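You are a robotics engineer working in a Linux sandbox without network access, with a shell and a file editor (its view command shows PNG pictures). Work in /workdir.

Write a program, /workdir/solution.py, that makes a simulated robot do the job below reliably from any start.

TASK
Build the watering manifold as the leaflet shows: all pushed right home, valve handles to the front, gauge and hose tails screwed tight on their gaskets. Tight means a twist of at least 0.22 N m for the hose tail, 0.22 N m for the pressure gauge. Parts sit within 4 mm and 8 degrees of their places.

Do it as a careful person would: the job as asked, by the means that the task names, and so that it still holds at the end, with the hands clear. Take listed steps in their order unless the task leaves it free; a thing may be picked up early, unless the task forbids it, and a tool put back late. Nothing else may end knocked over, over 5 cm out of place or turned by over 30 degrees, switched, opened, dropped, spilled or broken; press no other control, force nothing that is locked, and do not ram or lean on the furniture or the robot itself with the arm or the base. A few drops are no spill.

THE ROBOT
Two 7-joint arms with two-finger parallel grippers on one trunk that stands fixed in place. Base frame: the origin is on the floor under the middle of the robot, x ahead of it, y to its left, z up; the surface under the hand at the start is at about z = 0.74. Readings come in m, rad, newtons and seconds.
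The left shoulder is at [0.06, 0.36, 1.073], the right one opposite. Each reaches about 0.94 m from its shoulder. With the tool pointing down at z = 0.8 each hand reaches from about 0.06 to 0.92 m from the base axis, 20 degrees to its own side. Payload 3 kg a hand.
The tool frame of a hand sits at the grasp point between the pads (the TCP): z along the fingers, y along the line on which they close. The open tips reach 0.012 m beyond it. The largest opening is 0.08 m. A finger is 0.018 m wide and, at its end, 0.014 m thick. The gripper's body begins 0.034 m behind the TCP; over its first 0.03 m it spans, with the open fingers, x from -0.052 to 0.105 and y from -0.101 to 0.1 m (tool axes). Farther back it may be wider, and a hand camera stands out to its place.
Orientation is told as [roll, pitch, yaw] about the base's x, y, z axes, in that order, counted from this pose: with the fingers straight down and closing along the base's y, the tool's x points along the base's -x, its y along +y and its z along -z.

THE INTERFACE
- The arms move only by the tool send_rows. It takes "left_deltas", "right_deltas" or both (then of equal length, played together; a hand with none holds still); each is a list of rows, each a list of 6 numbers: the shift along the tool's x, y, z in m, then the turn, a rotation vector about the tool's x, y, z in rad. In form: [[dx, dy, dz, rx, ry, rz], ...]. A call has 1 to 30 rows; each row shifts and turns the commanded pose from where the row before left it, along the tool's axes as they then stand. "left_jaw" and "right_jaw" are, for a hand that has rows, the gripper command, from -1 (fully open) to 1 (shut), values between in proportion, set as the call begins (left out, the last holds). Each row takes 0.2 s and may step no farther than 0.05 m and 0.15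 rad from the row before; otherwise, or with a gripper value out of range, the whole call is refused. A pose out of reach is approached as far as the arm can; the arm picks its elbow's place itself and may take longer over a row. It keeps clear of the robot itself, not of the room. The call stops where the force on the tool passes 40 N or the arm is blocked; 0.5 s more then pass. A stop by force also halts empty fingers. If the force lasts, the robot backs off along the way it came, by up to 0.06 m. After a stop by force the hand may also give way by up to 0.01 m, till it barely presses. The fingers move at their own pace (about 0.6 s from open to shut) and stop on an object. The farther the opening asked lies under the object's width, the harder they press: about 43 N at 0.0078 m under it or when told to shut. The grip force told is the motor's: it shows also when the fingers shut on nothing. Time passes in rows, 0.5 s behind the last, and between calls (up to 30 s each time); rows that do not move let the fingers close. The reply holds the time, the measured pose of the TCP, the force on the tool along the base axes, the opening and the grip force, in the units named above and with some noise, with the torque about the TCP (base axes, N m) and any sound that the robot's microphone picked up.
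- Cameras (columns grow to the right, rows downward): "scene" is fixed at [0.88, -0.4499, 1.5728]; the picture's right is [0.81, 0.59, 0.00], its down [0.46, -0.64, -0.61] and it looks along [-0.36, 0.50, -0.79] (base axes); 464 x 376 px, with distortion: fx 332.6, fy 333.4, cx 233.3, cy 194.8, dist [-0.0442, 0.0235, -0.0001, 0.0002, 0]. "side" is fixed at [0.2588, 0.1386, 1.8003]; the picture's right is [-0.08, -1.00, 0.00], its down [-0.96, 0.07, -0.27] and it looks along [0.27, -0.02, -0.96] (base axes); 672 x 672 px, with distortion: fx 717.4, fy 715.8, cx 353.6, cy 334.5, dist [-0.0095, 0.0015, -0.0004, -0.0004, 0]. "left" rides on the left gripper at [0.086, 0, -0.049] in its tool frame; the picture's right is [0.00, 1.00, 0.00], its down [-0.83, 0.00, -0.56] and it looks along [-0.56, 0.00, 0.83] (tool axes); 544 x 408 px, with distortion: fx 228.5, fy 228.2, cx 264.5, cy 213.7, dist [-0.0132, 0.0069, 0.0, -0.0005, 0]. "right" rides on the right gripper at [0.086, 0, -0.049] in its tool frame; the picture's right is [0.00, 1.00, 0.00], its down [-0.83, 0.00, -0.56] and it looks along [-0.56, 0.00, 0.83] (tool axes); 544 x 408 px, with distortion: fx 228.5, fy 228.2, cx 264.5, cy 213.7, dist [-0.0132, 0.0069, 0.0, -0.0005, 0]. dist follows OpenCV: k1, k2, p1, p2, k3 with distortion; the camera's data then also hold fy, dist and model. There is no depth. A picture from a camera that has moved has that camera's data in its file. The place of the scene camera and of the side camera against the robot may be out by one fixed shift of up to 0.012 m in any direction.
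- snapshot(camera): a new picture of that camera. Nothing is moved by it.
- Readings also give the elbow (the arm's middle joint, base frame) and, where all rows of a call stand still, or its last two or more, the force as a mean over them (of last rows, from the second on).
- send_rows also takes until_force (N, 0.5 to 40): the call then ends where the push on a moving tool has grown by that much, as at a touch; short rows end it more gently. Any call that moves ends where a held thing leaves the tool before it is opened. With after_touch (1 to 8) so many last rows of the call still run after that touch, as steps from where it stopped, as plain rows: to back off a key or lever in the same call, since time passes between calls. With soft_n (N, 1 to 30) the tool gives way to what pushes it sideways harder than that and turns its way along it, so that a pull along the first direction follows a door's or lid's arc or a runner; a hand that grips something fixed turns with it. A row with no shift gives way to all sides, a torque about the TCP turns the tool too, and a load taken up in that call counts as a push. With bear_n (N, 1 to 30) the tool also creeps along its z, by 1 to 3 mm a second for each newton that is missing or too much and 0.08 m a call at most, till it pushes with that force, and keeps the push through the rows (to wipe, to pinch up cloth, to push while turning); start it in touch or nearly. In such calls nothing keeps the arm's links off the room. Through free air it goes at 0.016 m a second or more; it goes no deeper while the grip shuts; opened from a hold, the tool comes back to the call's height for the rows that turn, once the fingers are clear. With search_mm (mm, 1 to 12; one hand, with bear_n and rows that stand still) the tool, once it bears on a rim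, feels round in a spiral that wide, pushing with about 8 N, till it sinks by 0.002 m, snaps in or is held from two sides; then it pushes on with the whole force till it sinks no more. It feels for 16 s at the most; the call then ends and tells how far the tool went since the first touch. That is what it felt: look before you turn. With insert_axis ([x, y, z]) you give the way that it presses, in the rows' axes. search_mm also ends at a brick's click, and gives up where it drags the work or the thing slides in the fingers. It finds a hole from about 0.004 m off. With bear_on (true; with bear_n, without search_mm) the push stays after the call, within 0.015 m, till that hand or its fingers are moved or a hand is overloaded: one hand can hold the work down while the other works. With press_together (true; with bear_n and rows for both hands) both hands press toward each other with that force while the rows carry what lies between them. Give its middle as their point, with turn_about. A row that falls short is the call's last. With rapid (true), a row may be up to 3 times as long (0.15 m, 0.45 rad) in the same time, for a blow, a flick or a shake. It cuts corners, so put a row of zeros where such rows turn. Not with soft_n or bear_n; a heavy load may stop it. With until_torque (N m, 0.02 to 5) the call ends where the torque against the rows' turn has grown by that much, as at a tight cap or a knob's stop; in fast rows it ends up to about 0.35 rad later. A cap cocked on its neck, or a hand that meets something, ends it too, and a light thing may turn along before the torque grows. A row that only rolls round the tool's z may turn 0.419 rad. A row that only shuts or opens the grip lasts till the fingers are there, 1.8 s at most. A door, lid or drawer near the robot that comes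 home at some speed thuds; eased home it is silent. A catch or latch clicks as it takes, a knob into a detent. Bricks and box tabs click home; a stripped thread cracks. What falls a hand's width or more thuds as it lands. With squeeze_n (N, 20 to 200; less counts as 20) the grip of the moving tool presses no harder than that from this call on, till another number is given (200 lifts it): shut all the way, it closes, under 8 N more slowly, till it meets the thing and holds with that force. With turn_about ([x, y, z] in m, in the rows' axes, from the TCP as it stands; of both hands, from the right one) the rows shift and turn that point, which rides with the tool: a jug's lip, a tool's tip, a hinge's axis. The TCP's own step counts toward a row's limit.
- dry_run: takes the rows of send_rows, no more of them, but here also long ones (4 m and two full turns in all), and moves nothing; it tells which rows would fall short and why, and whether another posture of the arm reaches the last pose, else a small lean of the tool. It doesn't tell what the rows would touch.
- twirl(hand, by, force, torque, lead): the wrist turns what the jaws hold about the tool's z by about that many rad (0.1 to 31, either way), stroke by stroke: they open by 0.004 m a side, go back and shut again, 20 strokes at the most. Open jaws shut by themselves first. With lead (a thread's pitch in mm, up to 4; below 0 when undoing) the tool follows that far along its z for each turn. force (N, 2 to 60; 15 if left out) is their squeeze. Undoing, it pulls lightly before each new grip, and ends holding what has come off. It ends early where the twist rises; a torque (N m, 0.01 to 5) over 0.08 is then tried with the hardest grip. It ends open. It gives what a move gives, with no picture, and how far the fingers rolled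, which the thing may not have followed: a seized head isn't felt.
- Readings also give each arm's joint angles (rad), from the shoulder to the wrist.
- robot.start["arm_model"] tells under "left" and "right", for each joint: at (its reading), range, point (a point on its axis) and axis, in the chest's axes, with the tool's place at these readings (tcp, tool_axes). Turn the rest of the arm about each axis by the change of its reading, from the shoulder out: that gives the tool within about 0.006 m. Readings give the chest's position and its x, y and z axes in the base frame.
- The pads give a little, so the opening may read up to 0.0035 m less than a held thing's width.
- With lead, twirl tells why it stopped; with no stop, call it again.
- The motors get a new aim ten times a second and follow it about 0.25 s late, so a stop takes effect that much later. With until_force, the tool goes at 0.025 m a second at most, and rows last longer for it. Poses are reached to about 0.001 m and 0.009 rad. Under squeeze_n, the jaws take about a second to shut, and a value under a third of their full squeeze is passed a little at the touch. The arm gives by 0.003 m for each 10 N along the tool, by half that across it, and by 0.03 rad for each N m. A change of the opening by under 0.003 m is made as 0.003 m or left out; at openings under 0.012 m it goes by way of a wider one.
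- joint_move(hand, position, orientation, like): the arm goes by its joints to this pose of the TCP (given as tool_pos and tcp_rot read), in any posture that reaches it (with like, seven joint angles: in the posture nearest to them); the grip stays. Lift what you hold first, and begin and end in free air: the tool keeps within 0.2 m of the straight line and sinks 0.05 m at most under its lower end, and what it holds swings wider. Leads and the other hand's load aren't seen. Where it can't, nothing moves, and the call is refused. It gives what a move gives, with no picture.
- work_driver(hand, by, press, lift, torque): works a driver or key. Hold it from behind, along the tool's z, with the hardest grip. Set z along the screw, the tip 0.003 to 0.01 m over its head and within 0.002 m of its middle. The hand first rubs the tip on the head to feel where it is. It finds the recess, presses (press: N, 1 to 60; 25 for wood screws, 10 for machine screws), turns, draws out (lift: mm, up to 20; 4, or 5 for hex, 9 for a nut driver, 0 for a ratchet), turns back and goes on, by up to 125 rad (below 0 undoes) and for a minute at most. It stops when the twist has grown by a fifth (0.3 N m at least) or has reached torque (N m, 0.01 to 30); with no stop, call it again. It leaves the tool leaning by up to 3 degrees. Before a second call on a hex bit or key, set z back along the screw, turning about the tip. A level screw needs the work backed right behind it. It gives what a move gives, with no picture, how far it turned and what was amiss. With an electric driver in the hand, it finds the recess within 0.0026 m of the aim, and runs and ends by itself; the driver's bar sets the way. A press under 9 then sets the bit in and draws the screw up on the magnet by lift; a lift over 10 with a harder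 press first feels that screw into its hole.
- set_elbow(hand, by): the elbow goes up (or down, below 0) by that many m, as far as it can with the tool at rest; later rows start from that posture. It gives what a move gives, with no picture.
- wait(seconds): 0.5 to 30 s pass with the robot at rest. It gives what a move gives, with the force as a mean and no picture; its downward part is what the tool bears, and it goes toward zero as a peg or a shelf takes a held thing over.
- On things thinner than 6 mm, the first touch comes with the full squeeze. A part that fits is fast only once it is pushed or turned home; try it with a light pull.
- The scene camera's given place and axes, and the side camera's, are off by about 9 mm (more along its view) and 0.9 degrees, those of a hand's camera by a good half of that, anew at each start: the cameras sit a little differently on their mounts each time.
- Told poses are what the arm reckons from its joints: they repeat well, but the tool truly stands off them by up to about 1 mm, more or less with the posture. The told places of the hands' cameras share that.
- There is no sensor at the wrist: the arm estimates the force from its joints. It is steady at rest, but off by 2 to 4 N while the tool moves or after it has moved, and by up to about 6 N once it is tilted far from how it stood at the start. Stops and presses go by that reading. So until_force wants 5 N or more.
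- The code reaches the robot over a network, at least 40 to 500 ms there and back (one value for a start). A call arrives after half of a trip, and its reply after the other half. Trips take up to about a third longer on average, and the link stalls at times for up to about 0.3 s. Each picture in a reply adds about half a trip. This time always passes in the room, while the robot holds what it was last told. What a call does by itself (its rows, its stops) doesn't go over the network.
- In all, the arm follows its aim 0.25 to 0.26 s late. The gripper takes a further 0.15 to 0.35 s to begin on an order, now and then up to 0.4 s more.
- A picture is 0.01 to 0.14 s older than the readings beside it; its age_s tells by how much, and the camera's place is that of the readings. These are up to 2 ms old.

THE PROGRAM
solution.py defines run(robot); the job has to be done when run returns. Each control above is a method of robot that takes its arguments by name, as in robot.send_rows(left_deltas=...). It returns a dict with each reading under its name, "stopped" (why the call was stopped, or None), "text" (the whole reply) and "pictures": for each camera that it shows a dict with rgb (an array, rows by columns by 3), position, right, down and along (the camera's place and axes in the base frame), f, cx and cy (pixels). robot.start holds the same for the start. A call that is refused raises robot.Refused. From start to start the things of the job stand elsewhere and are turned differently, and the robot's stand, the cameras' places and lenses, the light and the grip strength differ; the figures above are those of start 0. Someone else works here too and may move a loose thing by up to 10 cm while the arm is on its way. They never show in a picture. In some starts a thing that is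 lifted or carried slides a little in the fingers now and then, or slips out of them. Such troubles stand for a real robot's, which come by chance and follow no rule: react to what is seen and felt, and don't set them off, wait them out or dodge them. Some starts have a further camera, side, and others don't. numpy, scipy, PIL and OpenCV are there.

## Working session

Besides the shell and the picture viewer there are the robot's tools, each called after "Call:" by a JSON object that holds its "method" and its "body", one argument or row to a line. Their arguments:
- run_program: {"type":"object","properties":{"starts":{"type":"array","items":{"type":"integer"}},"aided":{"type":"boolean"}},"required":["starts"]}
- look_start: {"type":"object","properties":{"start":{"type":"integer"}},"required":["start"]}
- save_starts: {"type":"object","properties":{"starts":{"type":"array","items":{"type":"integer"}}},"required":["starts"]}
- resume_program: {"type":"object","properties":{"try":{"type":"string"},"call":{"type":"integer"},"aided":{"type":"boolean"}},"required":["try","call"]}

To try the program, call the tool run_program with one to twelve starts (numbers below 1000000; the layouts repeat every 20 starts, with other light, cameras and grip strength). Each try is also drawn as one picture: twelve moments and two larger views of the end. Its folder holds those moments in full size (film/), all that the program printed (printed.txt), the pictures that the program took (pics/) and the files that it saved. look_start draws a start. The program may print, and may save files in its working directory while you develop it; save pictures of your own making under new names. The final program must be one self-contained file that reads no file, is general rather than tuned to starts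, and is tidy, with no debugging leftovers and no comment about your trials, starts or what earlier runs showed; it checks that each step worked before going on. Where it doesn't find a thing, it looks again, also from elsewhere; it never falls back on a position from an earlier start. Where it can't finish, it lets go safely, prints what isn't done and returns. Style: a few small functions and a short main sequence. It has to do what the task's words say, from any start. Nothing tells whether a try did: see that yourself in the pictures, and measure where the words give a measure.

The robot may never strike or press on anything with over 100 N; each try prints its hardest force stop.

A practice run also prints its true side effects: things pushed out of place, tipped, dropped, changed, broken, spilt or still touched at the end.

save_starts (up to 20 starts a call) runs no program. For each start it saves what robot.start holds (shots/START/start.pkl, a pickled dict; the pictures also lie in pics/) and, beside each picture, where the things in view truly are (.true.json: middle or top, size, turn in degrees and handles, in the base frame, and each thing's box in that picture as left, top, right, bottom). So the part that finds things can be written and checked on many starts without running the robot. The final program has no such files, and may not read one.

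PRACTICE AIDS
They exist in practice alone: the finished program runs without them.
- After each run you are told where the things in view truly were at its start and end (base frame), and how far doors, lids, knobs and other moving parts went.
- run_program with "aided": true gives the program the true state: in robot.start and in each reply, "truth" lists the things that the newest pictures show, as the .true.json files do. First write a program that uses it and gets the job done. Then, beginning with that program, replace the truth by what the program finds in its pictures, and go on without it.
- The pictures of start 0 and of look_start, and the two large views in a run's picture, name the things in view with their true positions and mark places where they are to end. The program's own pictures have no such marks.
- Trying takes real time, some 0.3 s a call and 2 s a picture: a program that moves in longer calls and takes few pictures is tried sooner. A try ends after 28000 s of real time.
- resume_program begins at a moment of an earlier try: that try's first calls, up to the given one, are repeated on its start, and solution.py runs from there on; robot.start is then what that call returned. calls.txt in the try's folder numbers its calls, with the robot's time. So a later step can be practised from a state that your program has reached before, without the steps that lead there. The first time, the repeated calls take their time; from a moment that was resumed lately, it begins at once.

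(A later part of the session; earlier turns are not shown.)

View /workdir/v/g0.png

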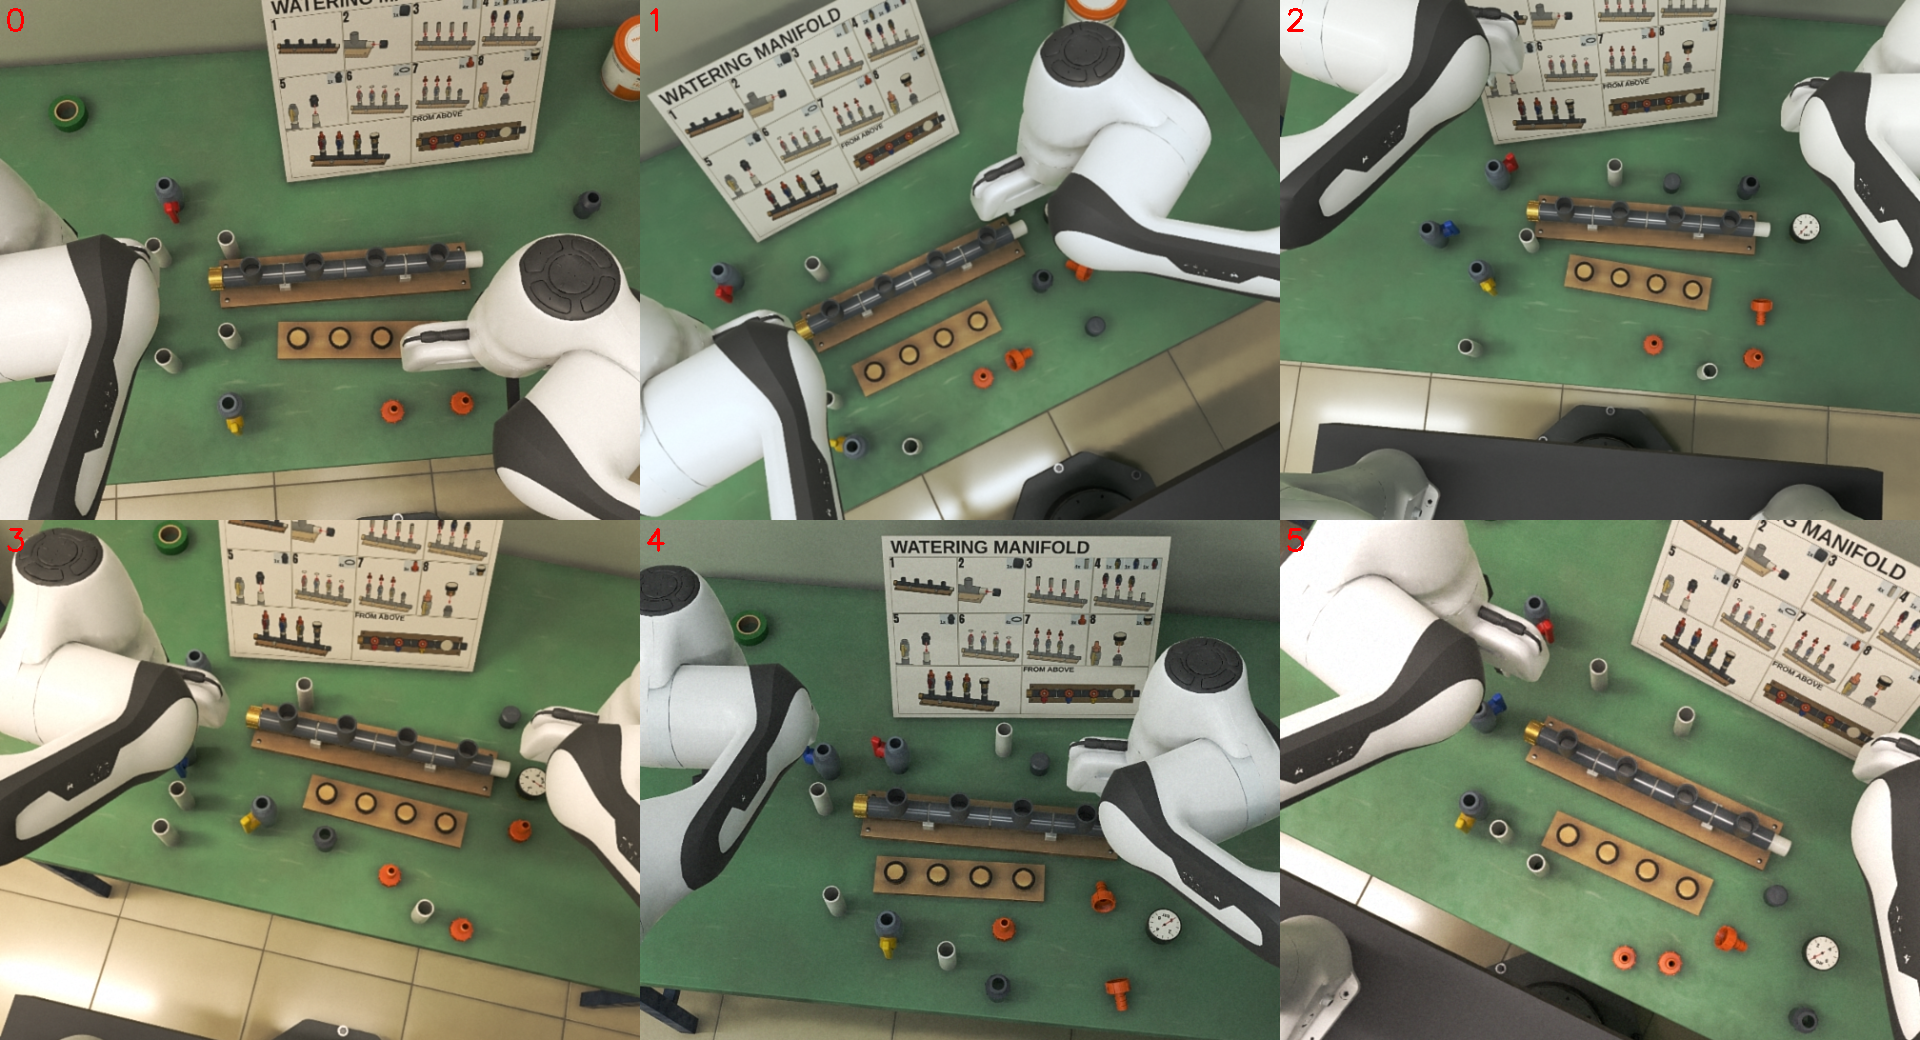

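View /workdir/v/g1.png

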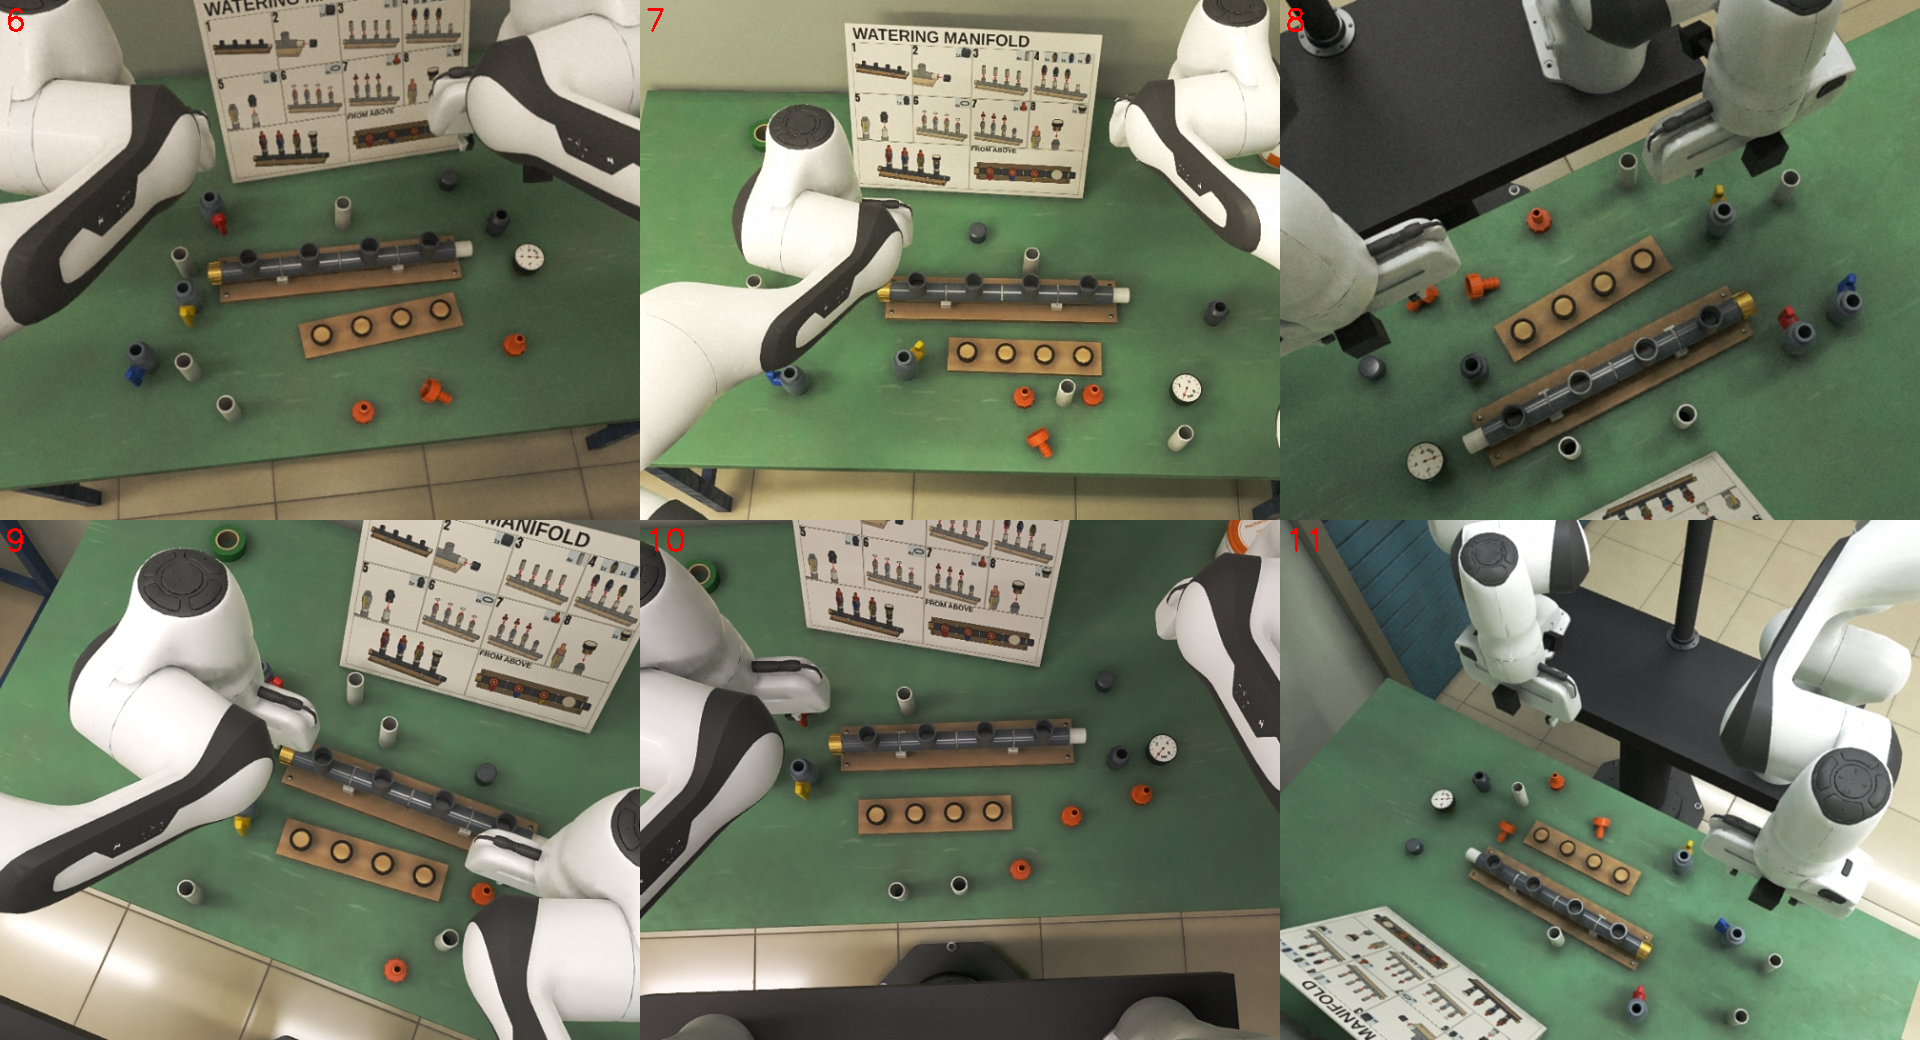

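View /workdir/v/g2.png

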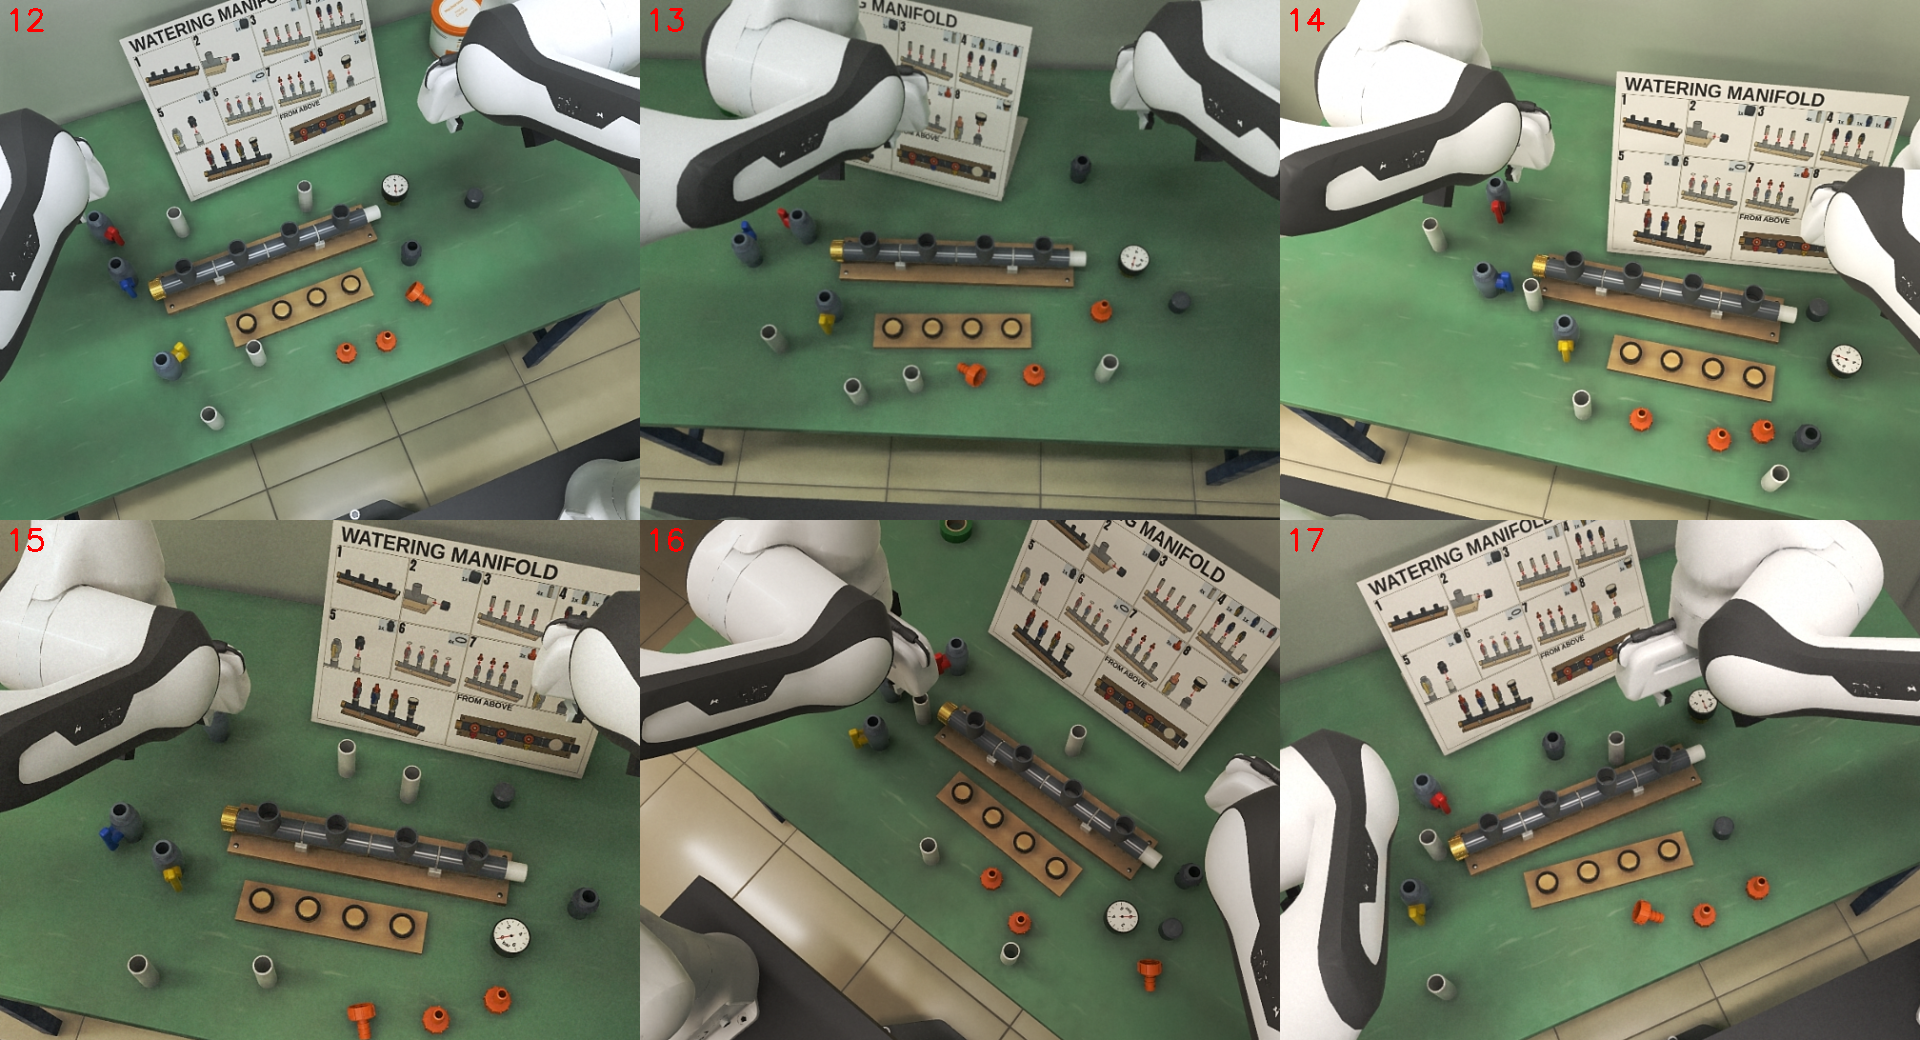

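```bash
cd /workdir; cat > tru.py <<'E'
import json,glob
def truth(s):
    seen={}
    for f in glob.glob(f'shots/{s}/pics/*.true.json'):
        for t in json.load(open(f))['things']:
            k=(t['name'],tuple(t.get('centre',t.get('top',[]))))
            seen[k]=t
    return sorted(seen.values(),key=lambda t:t['name'])
E
python3 -c "
from tru import *
import collections,numpy as np
D=collections.defaultdict(list)
for s in range(20):
    T=truth(s)
    for t in T: D[t['name']].append((s,t))
for n,l in D.items():
    c=np.array([t['centre'] for s,t in l])
    print(n,len(l),c.min(0),c.max(0),collections.Counter((tuple(t['size']),t['tilt'],tuple(t['foot_top_z'])) for s,t in l), set(k for s,t in l for k in t))
for s,t in D['hose tail']:
    if t['tilt']: print(s,t)
for n in D:
    if 'valve' in n: print(n,[(s,t['yaw']) for s,t in D[n]])
"
python3 -c "
import pickle
for s in range(20):
    d=pickle.load(open(f'shots/{s}/start.pkl','rb'))
    p=d['pictures']
    print(s,d['left_tool_pos'],d['right_tool_pos'],d['left_tcp_rot'],d['chest position'],[(c,p[c]['f'],p[c]['position'].round(2).tolist()) for c in ('scene','side')],p['left']['f'],p['right']['f'],p['left']['cx'],p['left']['cy'])
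"
```

```text
black gasket 80 [ 0.394 -0.184  0.761] [0.572 0.292 0.761] Counter({((0.034, 0.034, 0.004), 0, (0.759, 0.762)): 80}) {'size', 'box', 'yaw', 'name', 'centre', 'foot_top_z', 'tilt'}
blue outlet valve 20 [0.293 0.247 0.778] [0.708 0.489 0.778] Counter({((0.041, 0.062, 0.076), 0, (0.74, 0.816)): 20}) {'size', 'box', 'yaw', 'name', 'centre', 'foot_top_z', 'tilt'}
grey stop end 20 [ 0.36  -0.402  0.754] [0.773 0.044 0.754] Counter({((0.032, 0.032, 0.028), 0, (0.74, 0.767)): 20}) {'size', 'box', 'yaw', 'name', 'centre', 'foot_top_z', 'tilt'}
hose tail 60 [ 0.27  -0.361  0.754] [0.58  0.156 0.761] Counter({((0.035, 0.035, 0.043), 0, (0.74, 0.783)): 41, ((0.035, 0.035, 0.043), 112, (0.73, 0.778)): 19}) {'size', 'box', 'yaw', 'name', 'centre', 'foot_top_z', 'tilt'}
red outlet valve 20 [0.549 0.195 0.778] [0.813 0.453 0.778] Counter({((0.041, 0.062, 0.076), 0, (0.74, 0.816)): 20}) {'size', 'box', 'yaw', 'name', 'centre', 'foot_top_z', 'tilt'}
threaded adaptor 20 [ 0.302 -0.412  0.765] [0.756 0.093 0.765] Counter({((0.037, 0.037, 0.05), 0, (0.74, 0.79)): 20}) {'size', 'box', 'yaw', 'name', 'centre', 'foot_top_z', 'tilt'}
white riser 80 [ 0.27  -0.287  0.775] [0.807 0.563 0.775] Counter({((0.026, 0.026, 0.07), 0, (0.74, 0.81)): 80}) {'size', 'box', 'yaw', 'name', 'centre', 'foot_top_z', 'tilt'}
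yellow outlet valve 20 [0.367 0.129 0.778] [0.569 0.426 0.778] Counter({((0.041, 0.062, 0.076), 0, (0.74, 0.816)): 20}) {'size', 'box', 'yaw', 'name', 'centre', 'foot_top_z', 'tilt'}
1 {'name': 'hose tail', 'centre': [0.467, 0.042, 0.754], 'size': [0.035, 0.035, 0.043], 'yaw': -85.0, 'tilt': 112, 'foot_top_z': [0.73, 0.778], 'box': [-8, 35, 34, 68]}
1 {'name': 'hose tail', 'centre': [0.564, -0.121, 0.754], 'size': [0.035, 0.035, 0.043], 'yaw': 31.0, 'tilt': 112, 'foot_top_z': [0.73, 0.778]}
2 {'name': 'hose tail', 'centre': [0.422, -0.265, 0.754], 'size': [0.035, 0.035, 0.043], 'yaw': -174.0, 'tilt': 112, 'foot_top_z': [0.73, 0.778]}
4 {'name': 'hose tail', 'centre': [0.517, -0.079, 0.754], 'size': [0.035, 0.035, 0.043], 'yaw': 7.0, 'tilt': 112, 'foot_top_z': [0.73, 0.778]}
4 {'name': 'hose tail', 'centre': [0.365, -0.111, 0.754], 'size': [0.035, 0.035, 0.043], 'yaw': -162.0, 'tilt': 112, 'foot_top_z': [0.73, 0.778]}
5 {'name': 'hose tail', 'centre': [0.361, -0.202, 0.754], 'size': [0.035, 0.035, 0.043], 'yaw': -89.0, 'tilt': 112, 'foot_top_z': [0.73, 0.778]}
6 {'name': 'hose tail', 'centre': [0.387, -0.127, 0.754], 'size': [0.035, 0.035, 0.043], 'yaw': -117.0, 'tilt': 112, 'foot_top_z': [0.73, 0.778]}
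7 {'name': 'hose tail', 'centre': [0.31, -0.069, 0.754], 'size': [0.035, 0.035, 0.043], 'yaw': -144.0, 'tilt': 112, 'foot_top_z': [0.73, 0.778]}
8 {'name': 'hose tail', 'centre': [0.322, 0.045, 0.754], 'size': [0.035, 0.035, 0.043], 'yaw': 81.0, 'tilt': 112, 'foot_top_z': [0.73, 0.778], 'box': [-7, 41, 51, 77]}
8 {'name': 'hose tail', 'centre': [0.298, -0.043, 0.754], 'size': [0.035, 0.035, 0.043], 'yaw': -73.0, 'tilt': 112, 'foot_top_z': [0.73, 0.778]}
11 {'name': 'hose tail', 'centre': [0.426, 0.09, 0.754], 'size': [0.035, 0.035, 0.043], 'yaw': 21.0, 'tilt': 112, 'foot_top_z': [0.73, 0.778], 'box': [0, 33, 52, 77]}
11 {'name': 'hose tail', 'centre': [0.537, -0.087, 0.754], 'size': [0.035, 0.035, 0.043], 'yaw': -2.0, 'tilt': 112, 'foot_top_z': [0.73, 0.778]}
12 {'name': 'hose tail', 'centre': [0.494, -0.225, 0.754], 'size': [0.035, 0.035, 0.043], 'yaw': -144.0, 'tilt': 112, 'foot_top_z': [0.73, 0.778]}
13 {'name': 'hose tail', 'centre': [0.37, 0.02, 0.754], 'size': [0.035, 0.035, 0.043], 'yaw': 57.0, 'tilt': 112, 'foot_top_z': [0.73, 0.778]}
15 {'name': 'hose tail', 'centre': [0.278, 0.014, 0.754], 'size': [0.035, 0.035, 0.043], 'yaw': -159.0, 'tilt': 112, 'foot_top_z': [0.73, 0.778]}
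16 {'name': 'hose tail', 'centre': [0.471, -0.156, 0.754], 'size': [0.035, 0.035, 0.043], 'yaw': -140.0, 'tilt': 112, 'foot_top_z': [0.73, 0.778]}
17 {'name': 'hose tail', 'centre': [0.358, 0.023, 0.754], 'size': [0.035, 0.035, 0.043], 'yaw': -126.0, 'tilt': 112, 'foot_top_z': [0.73, 0.778], 'box': [-25, -1, 11, 41]}
18 {'name': 'hose tail', 'centre': [0.344, -0.187, 0.754], 'size': [0.035, 0.035, 0.043], 'yaw': -42.0, 'tilt': 112, 'foot_top_z': [0.73, 0.778]}
19 {'name': 'hose tail', 'centre': [0.283, 0.025, 0.754], 'size': [0.035, 0.035, 0.043], 'yaw': -73.0, 'tilt': 112, 'foot_top_z': [0.73, 0.778]}
blue outlet valve [(0, -83.0), (1, 92.0), (2, 24.0), (3, -79.0), (4, 166.0), (5, 63.0), (6, -113.0), (7, 175.0), (8, -126.0), (9, -79.0), (10, -71.0), (11, -18.0), (12, -86.0), (13, 93.0), (14, 4.0), (15, -116.0), (16, 61.0), (17, -63.0), (18, -97.0), (19, -141.0)]
red outlet valve [(0, -83.0), (1, -119.0), (2, 47.0), (3, -102.0), (4, 163.0), (5, -33.0), (6, -70.0), (7, -115.0), (8, -91.0), (9, -11.0), (10, -90.0), (11, -74.0), (12, -55.0), (13, 158.0), (14, -74.0), (15, 159.0), (16, -114.0), (17, -65.0), (18, -96.0), (19, -111.0)]
yellow outlet valve [(0, -81.0), (1, 144.0), (2, -56.0), (3, -125.0), (4, -86.0), (5, -91.0), (6, -94.0), (7, 49.0), (8, -112.0), (9, -75.0), (10, -95.0), (11, -87.0), (12, 28.0), (13, -94.0), (14, -76.0), (15, -58.0), (16, -121.0), (17, -105.0), (18, -56.0), (19, -84.0)]
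0 [0.5065, 0.404, 1.0822] [0.4092, -0.0397, 1.0459] [0.0, 0.0, 0.0] [0.0003, 0.0, 1.0729] [('scene', 332.6, [0.88, -0.45, 1.57]), ('side', 717.4, [0.26, 0.14, 1.8])] 228.5 228.5 264.5 213.7
1 [0.5616, 0.4006, 1.0979] [0.6166, -0.045, 1.0511] [0.0, 0.0, 0.0] [0.0, 0.0, 1.073] [('scene', 353.5, [0.89, 0.58, 1.63]), ('side', 641.1, [0.37, 0.19, 1.8])] 228.5 228.5 264.5 213.7
2 [0.6297, 0.215, 1.1061] [0.6171, -0.3009, 1.0441] [0.0, 0.0, 0.0] [-0.0001, -0.0, 1.0731] [('scene', 446.6, [0.15, 0.65, 1.42]), ('side', 609.4, [0.26, -0.03, 1.78])] 228.5 228.5 264.5 213.7
3 [0.5342, 0.3122, 1.0167] [0.5771, -0.2241, 1.0128] [0.002, 0.002, 0.0] [0.0, -0.0002, 1.0729] [('scene', 359.7, [0.98, 0.21, 1.63]), ('side', 678.8, [0.22, 0.02, 1.74])] 228.5 228.5 264.5 213.7
4 [0.5434, 0.3939, 1.0978] [0.531, -0.0939, 1.0681] [0.0, 0.0, 0.0] [-0.0001, -0.0, 1.0731] [('scene', 490.4, [0.04, 0.64, 1.34]), ('side', 925.9, [0.07, 0.06, 2.02])] 228.5 228.5 264.5 213.7
5 [0.5051, 0.2427, 1.0624] [0.5571, -0.2884, 1.058] [0.0, 0.0, 0.0] [-0.0, 0.0001, 1.0731] [('scene', 456.9, [0.23, -0.59, 1.56]), ('side', 726.6, [0.29, -0.05, 1.79])] 228.5 228.5 264.5 213.7
6 [0.6094, 0.2446, 1.0635] [0.6233, -0.2023, 1.0696] [-0.002, -0.002, 0.002] [0.0001, 0.0, 1.0731] [('scene', 391.7, [0.38, -0.72, 1.37]), ('side', 674.0, [0.17, 0.07, 1.73])] 228.5 228.5 264.5 213.7
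7 [0.5049, 0.2267, 1.0551] [0.6461, -0.2344, 1.09] [0.0, 0.0, 0.0] [0.0, 0.0, 1.073] [('scene', 394.5, [0.32, -0.7, 1.43]), ('side', 870.5, [-0.02, 0.04, 2.07])] 228.5 228.5 264.5 213.7
8 [0.4081, 0.3475, 1.0572] [0.407, -0.0507, 1.0851] [0.0, 0.002, 0.0] [-0.0001, 0.0, 1.073] [('scene', 444.8, [0.18, -0.56, 1.42]), ('side', 785.6, [0.67, 0.07, 1.77])] 228.5 228.5 264.5 213.7
9 [0.5975, 0.2168, 1.0308] [0.5403, -0.1821, 1.0181] [0.0, 0.0, 0.0] [0.0001, -0.0, 1.073] [('scene', 490.4, [0.02, 1.28, 1.77]), ('side', 719.9, [0.34, -0.0, 1.78])] 228.5 228.5 264.5 213.7
10 [0.5073, 0.1815, 1.0959] [0.5774, -0.3829, 1.0983] [0.0, 0.0, 0.0] [0.0001, 0.0, 1.0729] [('scene', 324.5, [0.85, -0.35, 1.64]), ('side', 659.7, [0.24, -0.07, 1.81])] 228.5 228.5 264.5 213.7
11 [0.5115, 0.4169, 1.0876] [0.4076, -0.052, 1.0638] [-0.002, 0.002, 0.0] [0.0001, 0.0001, 1.0729] [('scene', 490.4, [0.15, -0.9, 1.54]), ('side', 529.8, [0.81, 0.34, 1.77])] 228.5 228.5 264.5 213.7
12 [0.62, 0.2614, 1.1196] [0.5849, -0.3137, 1.1014] [0.0, 0.0, 0.0] [0.0, 0.0, 1.0728] [('scene', 422.0, [0.5, -0.8, 1.44]), ('side', 636.1, [0.17, 0.05, 1.75])] 228.5 228.5 264.5 213.7
13 [0.5706, 0.1707, 1.0841] [0.5995, -0.2436, 1.0997] [0.0, 0.0, 0.0] [-0.0, 0.0001, 1.073] [('scene', 490.4, [0.04, 0.96, 1.7]), ('side', 686.7, [0.07, -0.02, 1.77])] 228.5 228.5 264.5 213.7
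14 [0.5363, 0.2444, 1.069] [0.5049, -0.2475, 1.0698] [0.0, 0.0, 0.0] [-0.0, 0.0, 1.073] [('scene', 490.4, [0.06, 0.61, 1.5]), ('side', 699.7, [0.07, -0.03, 1.74])] 228.5 228.5 264.5 213.7
15 [0.5061, 0.2865, 1.0578] [0.5461, -0.1868, 1.1187] [0.0, 0.0, 0.0] [-0.0001, -0.0, 1.0731] [('scene', 490.4, [0.16, -0.55, 1.51]), ('side', 803.0, [0.07, -0.0, 1.75])] 228.5 228.5 264.5 213.7
16 [0.4954, 0.3589, 1.0702] [0.5775, -0.1431, 1.0867] [0.0, 0.0, 0.0] [0.0, 0.0001, 1.0727] [('scene', 397.0, [0.93, -0.14, 1.58]), ('side', 669.4, [0.24, -0.02, 1.75])] 228.5 228.5 264.5 213.7
17 [0.4942, 0.3748, 1.0808] [0.5096, -0.0951, 1.0903] [0.0, 0.0, 0.0] [0.0001, -0.0, 1.0731] [('scene', 487.5, [-0.05, 0.64, 1.41]), ('side', 717.3, [0.13, 0.19, 1.75])] 228.5 228.5 264.5 213.7
18 [0.5566, 0.2766, 1.0708] [0.5381, -0.1011, 1.087] [0.0, 0.002, 0.002] [-0.0001, -0.0001, 1.0729] [('scene', 412.9, [0.22, -0.74, 1.52]), ('side', 834.1, [0.11, 0.19, 2.19])] 228.5 228.5 264.5 213.7
19 [0.4527, 0.4302, 1.079] [0.6563, -0.005, 1.044] [0.0, 0.0, -0.002] [0.0001, 0.0001, 1.073] [('scene', 416.8, [-0.15, -0.29, 1.44]), ('side', 925.9, [-0.04, 0.23, 2.1])] 228.5 228.5 264.5 213.7
```

Call:
{"method": "look_start", "body": {
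  "start": 4
}}

```text
t: 0.0
left_tool_pos: [0.5434, 0.3939, 1.0978]
left_tcp_rot: [0.0, 0.0, 0.0]
left_wrist_force: [0.0, 0.0, 0.0]
left_torque: [0.0, 0.0, 0.0]
left_width: 0.08
left_grip_force: 0.0
left_joint angles: [-0.047, -0.209, -0.023, 2.234, -0.005, 1.117, -0.066]
left_elbow: [0.075, 0.363, 1.3991]
right_tool_pos: [0.531, -0.0939, 1.0681]
right_tcp_rot: [0.0, 0.0, 0.0]
right_wrist_force: [0.0, 0.0, 0.0]
right_torque: [0.0, 0.0, 0.0]
right_width: 0.08
right_grip_force: 0.1
right_joint angles: [0.773, -0.017, -0.257, 2.096, -0.005, 1.061, 0.518]
right_elbow: [0.1282, -0.3232, 1.39]
chest position: [-0.0001, -0.0, 1.0731]
chest axes: [[1.0, 0.0, 0.0], [0.0, 1.0, 0.0], [0.0, 0.0, 1.0]]
pictures: runs/002_start4/pics/000_scene.png, runs/002_start4/pics/000_right.png, runs/002_start4/pics/000_left.png, runs/002_start4/pics/000_side.png
```

View /workdir/runs/002_start4/pics/000_side.png

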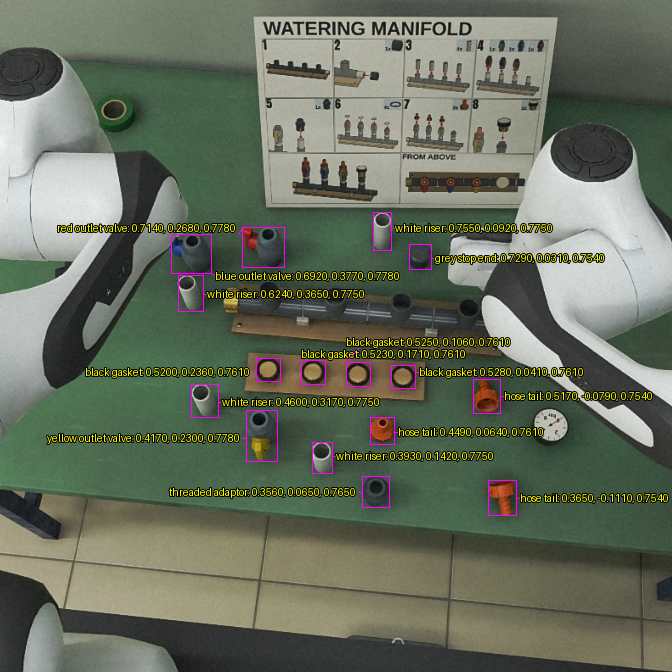

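```bash
cd /workdir; python3 -c "
import cv2, numpy as np
im=cv2.imread('shots/4/pics/000_side.png')
cv2.imwrite('v/a.png',cv2.resize(im[10:215,245:565],None,fx=4.5,fy=4.5,interpolation=cv2.INTER_CUBIC))
ims=[cv2.imread(f'shots/{s}/pics/000_{c}.png') for s,c in [(4,'left'),(4,'right'),(2,'right'),(13,'right'),(9,'right'),(12,'left')]]
cv2.imwrite('v/b.png',np.vstack([np.hstack(ims[:3]),np.hstack(ims[3:])]))
"; ls runs/*
```

```text
pics
```

View /workdir/v/a.png

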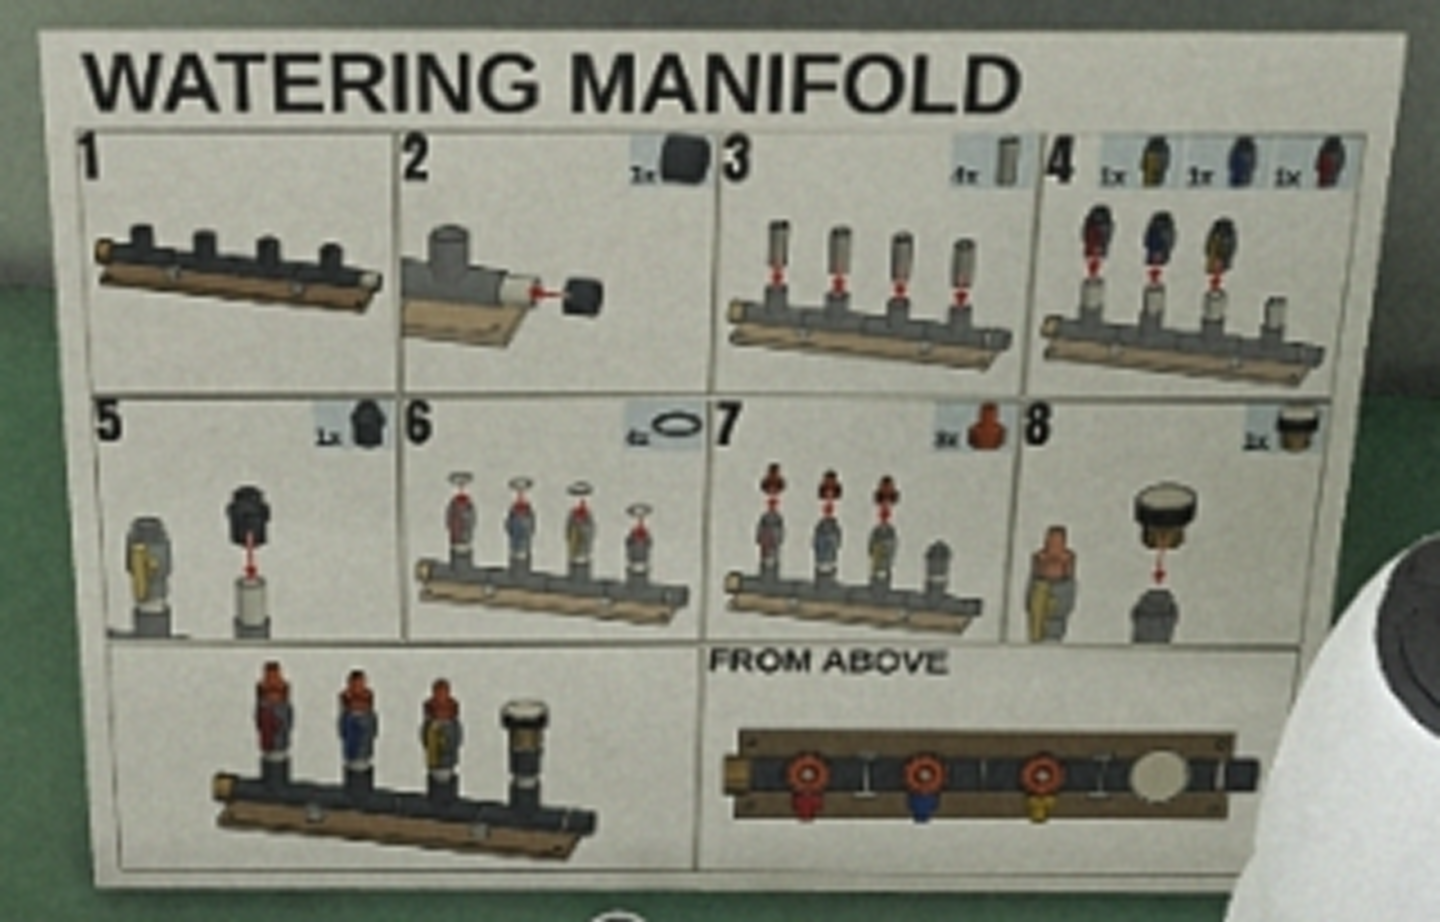

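View /workdir/v/b.png

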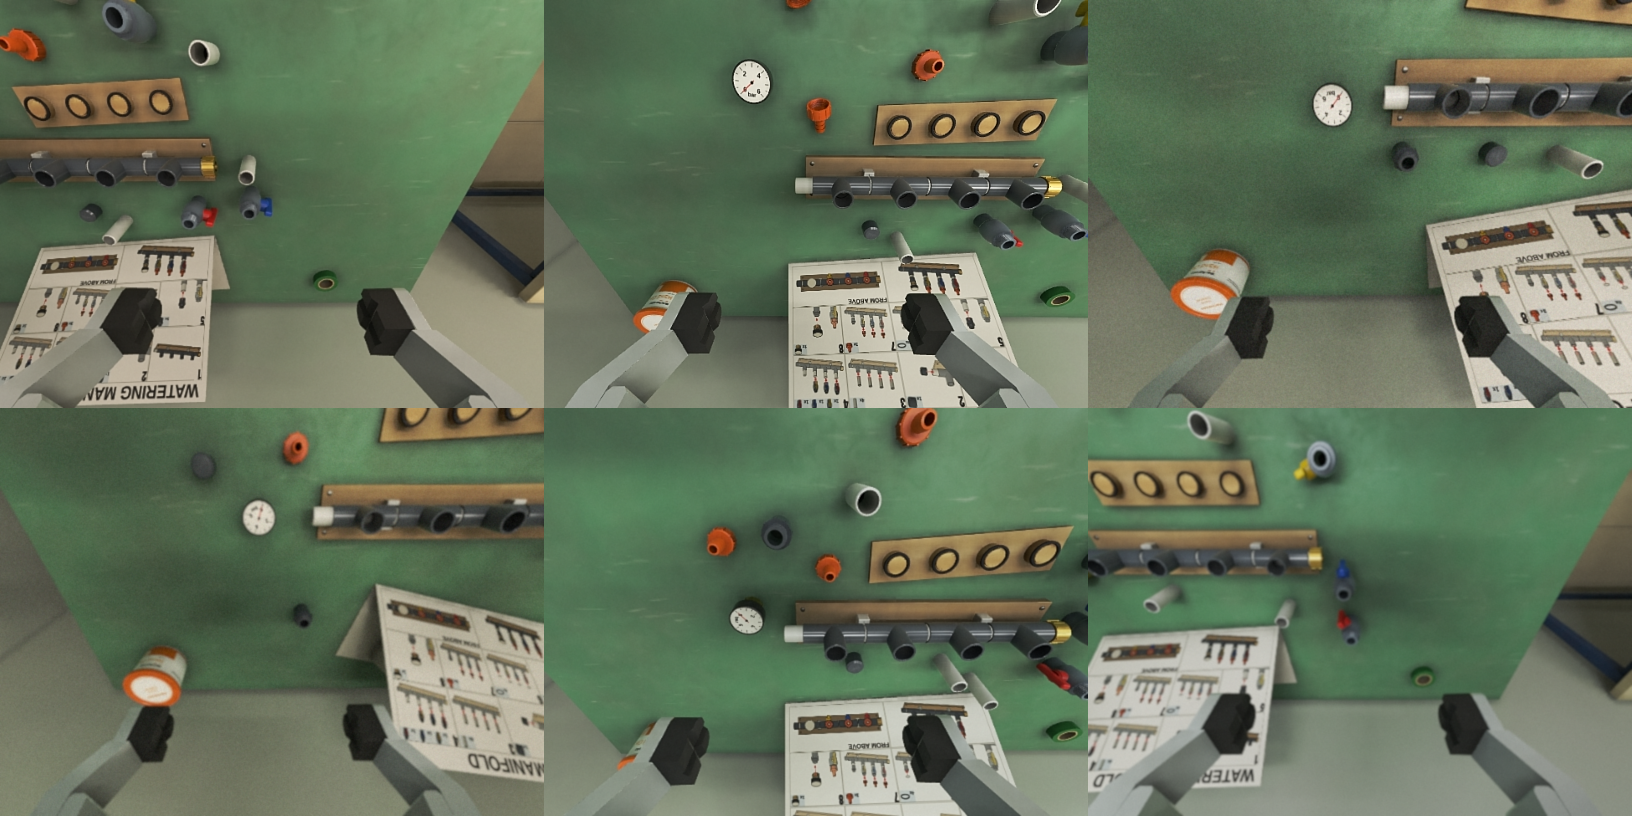

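```bash
cd /workdir; mkdir -p dev; cat > dev/base0.py <<'E'
import numpy as np, pickle, time
from scipy.spatial.transform import Rotation as Rot
R0=np.diag([-1.,1,-1])
def rot(yaw=0,pitch=0,roll=0):
    return Rot.from_euler('xyz',[roll,pitch,yaw]).as_matrix()@R0
class Arm:
    def __init__(s,robot,name):
        s.r=robot; s.n=name; s.last=robot.start; s.sync()
    def meas(s):
        return np.array(s.last[s.n+'_tool_pos']),Rot.from_euler('xyz',s.last[s.n+'_tcp_rot']).as_matrix()@R0
    def sync(s):
        s.p,s.R=s.meas()
    def rows(s,p,R,step=0.04,ang=0.12):
        p=np.array(p,float)
        w=Rot.from_matrix(s.R.T@R).as_rotvec()
        n=max(1,int(np.ceil(max(np.linalg.norm(p-s.p)/step,np.linalg.norm(w)/ang))))
        out=[];Rc=s.R
        for i in range(n):
            out.append([float(v) for v in list(Rc.T@(p-s.p)/n)+list(w/n)])
            Rc=Rc@Rot.from_rotvec(w/n).as_matrix()
        return out
    def go(s,p,R=None,jaw=None,step=0.04,**kw):
        R=s.R if R is None else R
        rows=s.rows(p,R,step)
        for i in range(0,len(rows),30):
            a={s.n+'_deltas':rows[i:i+30]}
            if jaw is not None: a[s.n+'_jaw']=jaw
            t=time.time()
            s.last=s.r.send_rows(**a,**kw)
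        s.p,s.R=np.array(p,float),R
        mp,mR=s.meas()
        print(s.n,'go',np.round(p,4),'err',np.round((mp-s.p)*1e3,1),np.round(Rot.from_matrix(mR@R.T).as_rotvec(),4),'F',s.last[s.n+'_wrist_force'],'w',s.last[s.n+'_width'],'stop',s.last['stopped'],'t',s.last['t'],'real %.1f'%(time.time()-t),list(s.last['pictures']))
        if s.last['stopped']: s.sync()
        return s.last
E
cat dev/base0.py - > solution.py <<'E'
def run(robot):
    L=Arm(robot,'left');Rr=Arm(robot,'right')
    print([a for a in dir(robot) if not a.startswith('_')])
    log=[]
    def snap(c):
        t=time.time();r=robot.snapshot(camera=c);print('snap',time.time()-t,list(r)); log.append((c,r)); return r
    r=Rr.go([0.45,-0.1,1.0],rot())
    print(r['text']); print(r.keys())
    print(snap('right')['text'])
    print(robot.dry_run(right_deltas=[[0,0,0,0,0,1.0],[-0.6,0,0,0,0,0]]))
    Rr.go([0.47,0.05,0.85],rot()); snap('right')
    Rr.go([0.50,0.05,0.81],rot()); snap('right')
    Rr.go([0.46,0.05,0.83],rot(0,-0.8)); snap('right')
    Rr.go([0.46,-0.12,0.88],rot(0,0)); snap('right')
    Rr.go([0.50,-0.22,0.83],rot(0,-0.6)); snap('right')
    Rr.go([0.45,-0.3,1.0],rot()); snap('right')
    L.go([0.40,0.283,0.88],rot()); snap('left');snap('side')
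    pickle.dump(log,open('log.pkl','wb'))
E
```

```text
(no output)
```

Call:
{"method": "run_program", "body": {
  "starts": [0],
  "aided": true
}}

```text
start 0: the program ran to its end; ended at 14 s after 18 calls; force stops 0; side effects: none; picture: runs/003_start0/film.png
truly, at the start (base frame, m): white riser middle [0.524, 0.283, 0.775], turned 79.0 degrees; red outlet valve middle [0.756, 0.37, 0.778], turned -83.0 degrees; black gasket middle [0.516, 0.181, 0.761], turned -94.0 degrees; white riser middle [0.669, 0.391, 0.775], turned -35.0 degrees; blue outlet valve middle [0.533, 0.436, 0.778], turned -83.0 degrees; black gasket middle [0.512, 0.116, 0.761], turned -94.0 degrees; white riser middle [0.672, 0.279, 0.775], turned 74.0 degrees; yellow outlet valve middle [0.404, 0.283, 0.778], turned -81.0 degrees; black gasket middle [0.507, 0.051, 0.761], turned -94.0 degrees; white riser middle [0.492, 0.377, 0.775], turned -22.0 degrees; threaded adaptor middle [0.702, -0.305, 0.765], turned -90.0 degrees; black gasket middle [0.502, -0.014, 0.761], turned -94.0 degrees; grey stop end middle [0.461, -0.094, 0.754], turned 76.0 degrees; hose tail middle [0.392, 0.045, 0.761], turned -66.0 degrees; hose tail middle [0.528, -0.115, 0.761], turned -66.0 degrees; hose tail middle [0.396, -0.062, 0.761], turned -96.0 degrees
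truly, at the end (base frame, m): white riser middle [0.524, 0.283, 0.775], turned 79.0 degrees; red outlet valve middle [0.756, 0.37, 0.778], turned -83.0 degrees; black gasket middle [0.516, 0.181, 0.761], turned -94.0 degrees; white riser middle [0.669, 0.391, 0.775], turned -35.0 degrees; blue outlet valve middle [0.533, 0.436, 0.778], turned -83.0 degrees; black gasket middle [0.512, 0.116, 0.761], turned -94.0 degrees; white riser middle [0.672, 0.279, 0.775], turned 74.0 degrees; yellow outlet valve middle [0.404, 0.283, 0.778], turned -81.0 degrees; black gasket middle [0.507, 0.051, 0.761], turned -94.0 degrees; white riser middle [0.492, 0.377, 0.775], turned -22.0 degrees; threaded adaptor middle [0.702, -0.305, 0.765], turned -90.0 degrees; black gasket middle [0.502, -0.014, 0.761], turned -94.0 degrees; grey stop end middle [0.461, -0.094, 0.754], turned 76.0 degrees; hose tail middle [0.392, 0.045, 0.761], turned -66.0 degrees; hose tail middle [0.528, -0.115, 0.761], turned -66.0 degrees; hose tail middle [0.396, -0.062, 0.761], turned -96.0 degrees
 0.762]}, {'name': 'white riser', 'centre': [0.492, 0.377, 0.775], 'size': [0.026, 0.026, 0.07], 'yaw': -22.0, 'tilt': 0, 'foot_top_z': [0.74, 0.81]}, {'name': 'threaded adaptor', 'centre': [0.702, -0.305, 0.765], 'size': [0.037, 0.037, 0.05], 'yaw': -90.0, 'tilt': 0, 'foot_top_z': [0.74, 0.79]}, {'name': 'black gasket', 'centre': [0.502, -0.014, 0.761], 'size': [0.034, 0.034, 0.004], 'yaw': -94.0, 'tilt': 0, 'foot_top_z': [0.759, 0.762]}, {'name': 'grey stop end', 'centre': [0.461, -0.094, 0.754], 'size': [0.032, 0.032, 0.028], 'yaw': 76.0, 'tilt': 0, 'foot_top_z': [0.74, 0.767]}, {'name': 'hose tail', 'centre': [0.392, 0.045, 0.761], 'size': [0.035, 0.035, 0.043], 'yaw': -66.0, 'tilt': 0, 'foot_top_z': [0.74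, 0.783]}, {'name': 'hose tail', 'centre': [0.528, -0.115, 0.761], 'size': [0.035, 0.035, 0.043], 'yaw': -66.0, 'tilt': 0, 'foot_top_z': [0.74, 0.783]}, {'name': 'hose tail', 'centre': [0.396, -0.062, 0.761], 'size': [0.035, 0.035, 0.043], 'yaw': -96.0, 'tilt': 0, 'foot_top_z': [0.74, 0.783]}], 'pictures': {}}
right go [0.47 0.05 0.85] err [-1.1  0.3  0.7] [-0.004 -0.002  0.004] F [0.4, 1.0, 0.1] w 0.08 stop None t 3.0 real 0.6 []
snap 0.40084004402160645 ['stopped', 'text', 'taken', 'truth', 'pictures']
right go [0.5  0.05 0.81] err [-0.1  0.4  0.3] [0.    0.    0.004] F [-0.5, 1.0, -0.8] w 0.08 stop None t 4.1 real 0.4 []
snap 0.3514108657836914 ['stopped', 'text', 'taken', 'truth', 'pictures']
right go [0.46 0.05 0.83] err [ 0.2 -0.3  0.8] [0.0028 0.006  0.0029] F [2.1, -0.6, -2.2] w 0.08 stop None t 6.1 real 0.8 []
snap 0.5059752464294434 ['stopped', 'text', 'taken', 'truth', 'pictures']
right go [ 0.46 -0.12  0.88] err [-0.3  0.3  1.3] [0.005 0.002 0.002] F [1.1, 1.9, -2.0] w 0.08 stop None t 8.1 real 0.7 []
snap 0.4173159599304199 ['stopped', 'text', 'taken', 'truth', 'pictures']
right go [ 0.5  -0.22  0.83] err [-0.3 -0.2  1.1] [0.0041 0.005  0.0038] F [1.7, 1.6, -1.0] w 0.08 stop None t 9.8 real 0.6 []
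snap 0.3730790615081787 ['stopped', 'text', 'taken', 'truth', 'pictures']
right go [ 0.45 -0.3   1.  ] err [-0.1  0.2  0.5] [-0.002 -0.005  0.004] F [0.8, 1.6, -2.6] w 0.08 stop None t 11.9 real 0.7 []
snap 0.46724700927734375 ['stopped', 'text', 'taken', 'truth', 'pictures']
left go [0.4   0.283 0.88 ] err [-0.2 -0.4 -0.2] [ 0.002 -0.002  0.   ] F [0.5, 1.2, 0.8] w 0.08 stop None t 13.9 real 0.7 []
snap 0.3780195713043213 ['stopped', 'text', 'taken', 'truth', 'pictures']
snap 0.5961737632751465 ['stopped', 'text', 'taken', 'truth', 'pictures']
```

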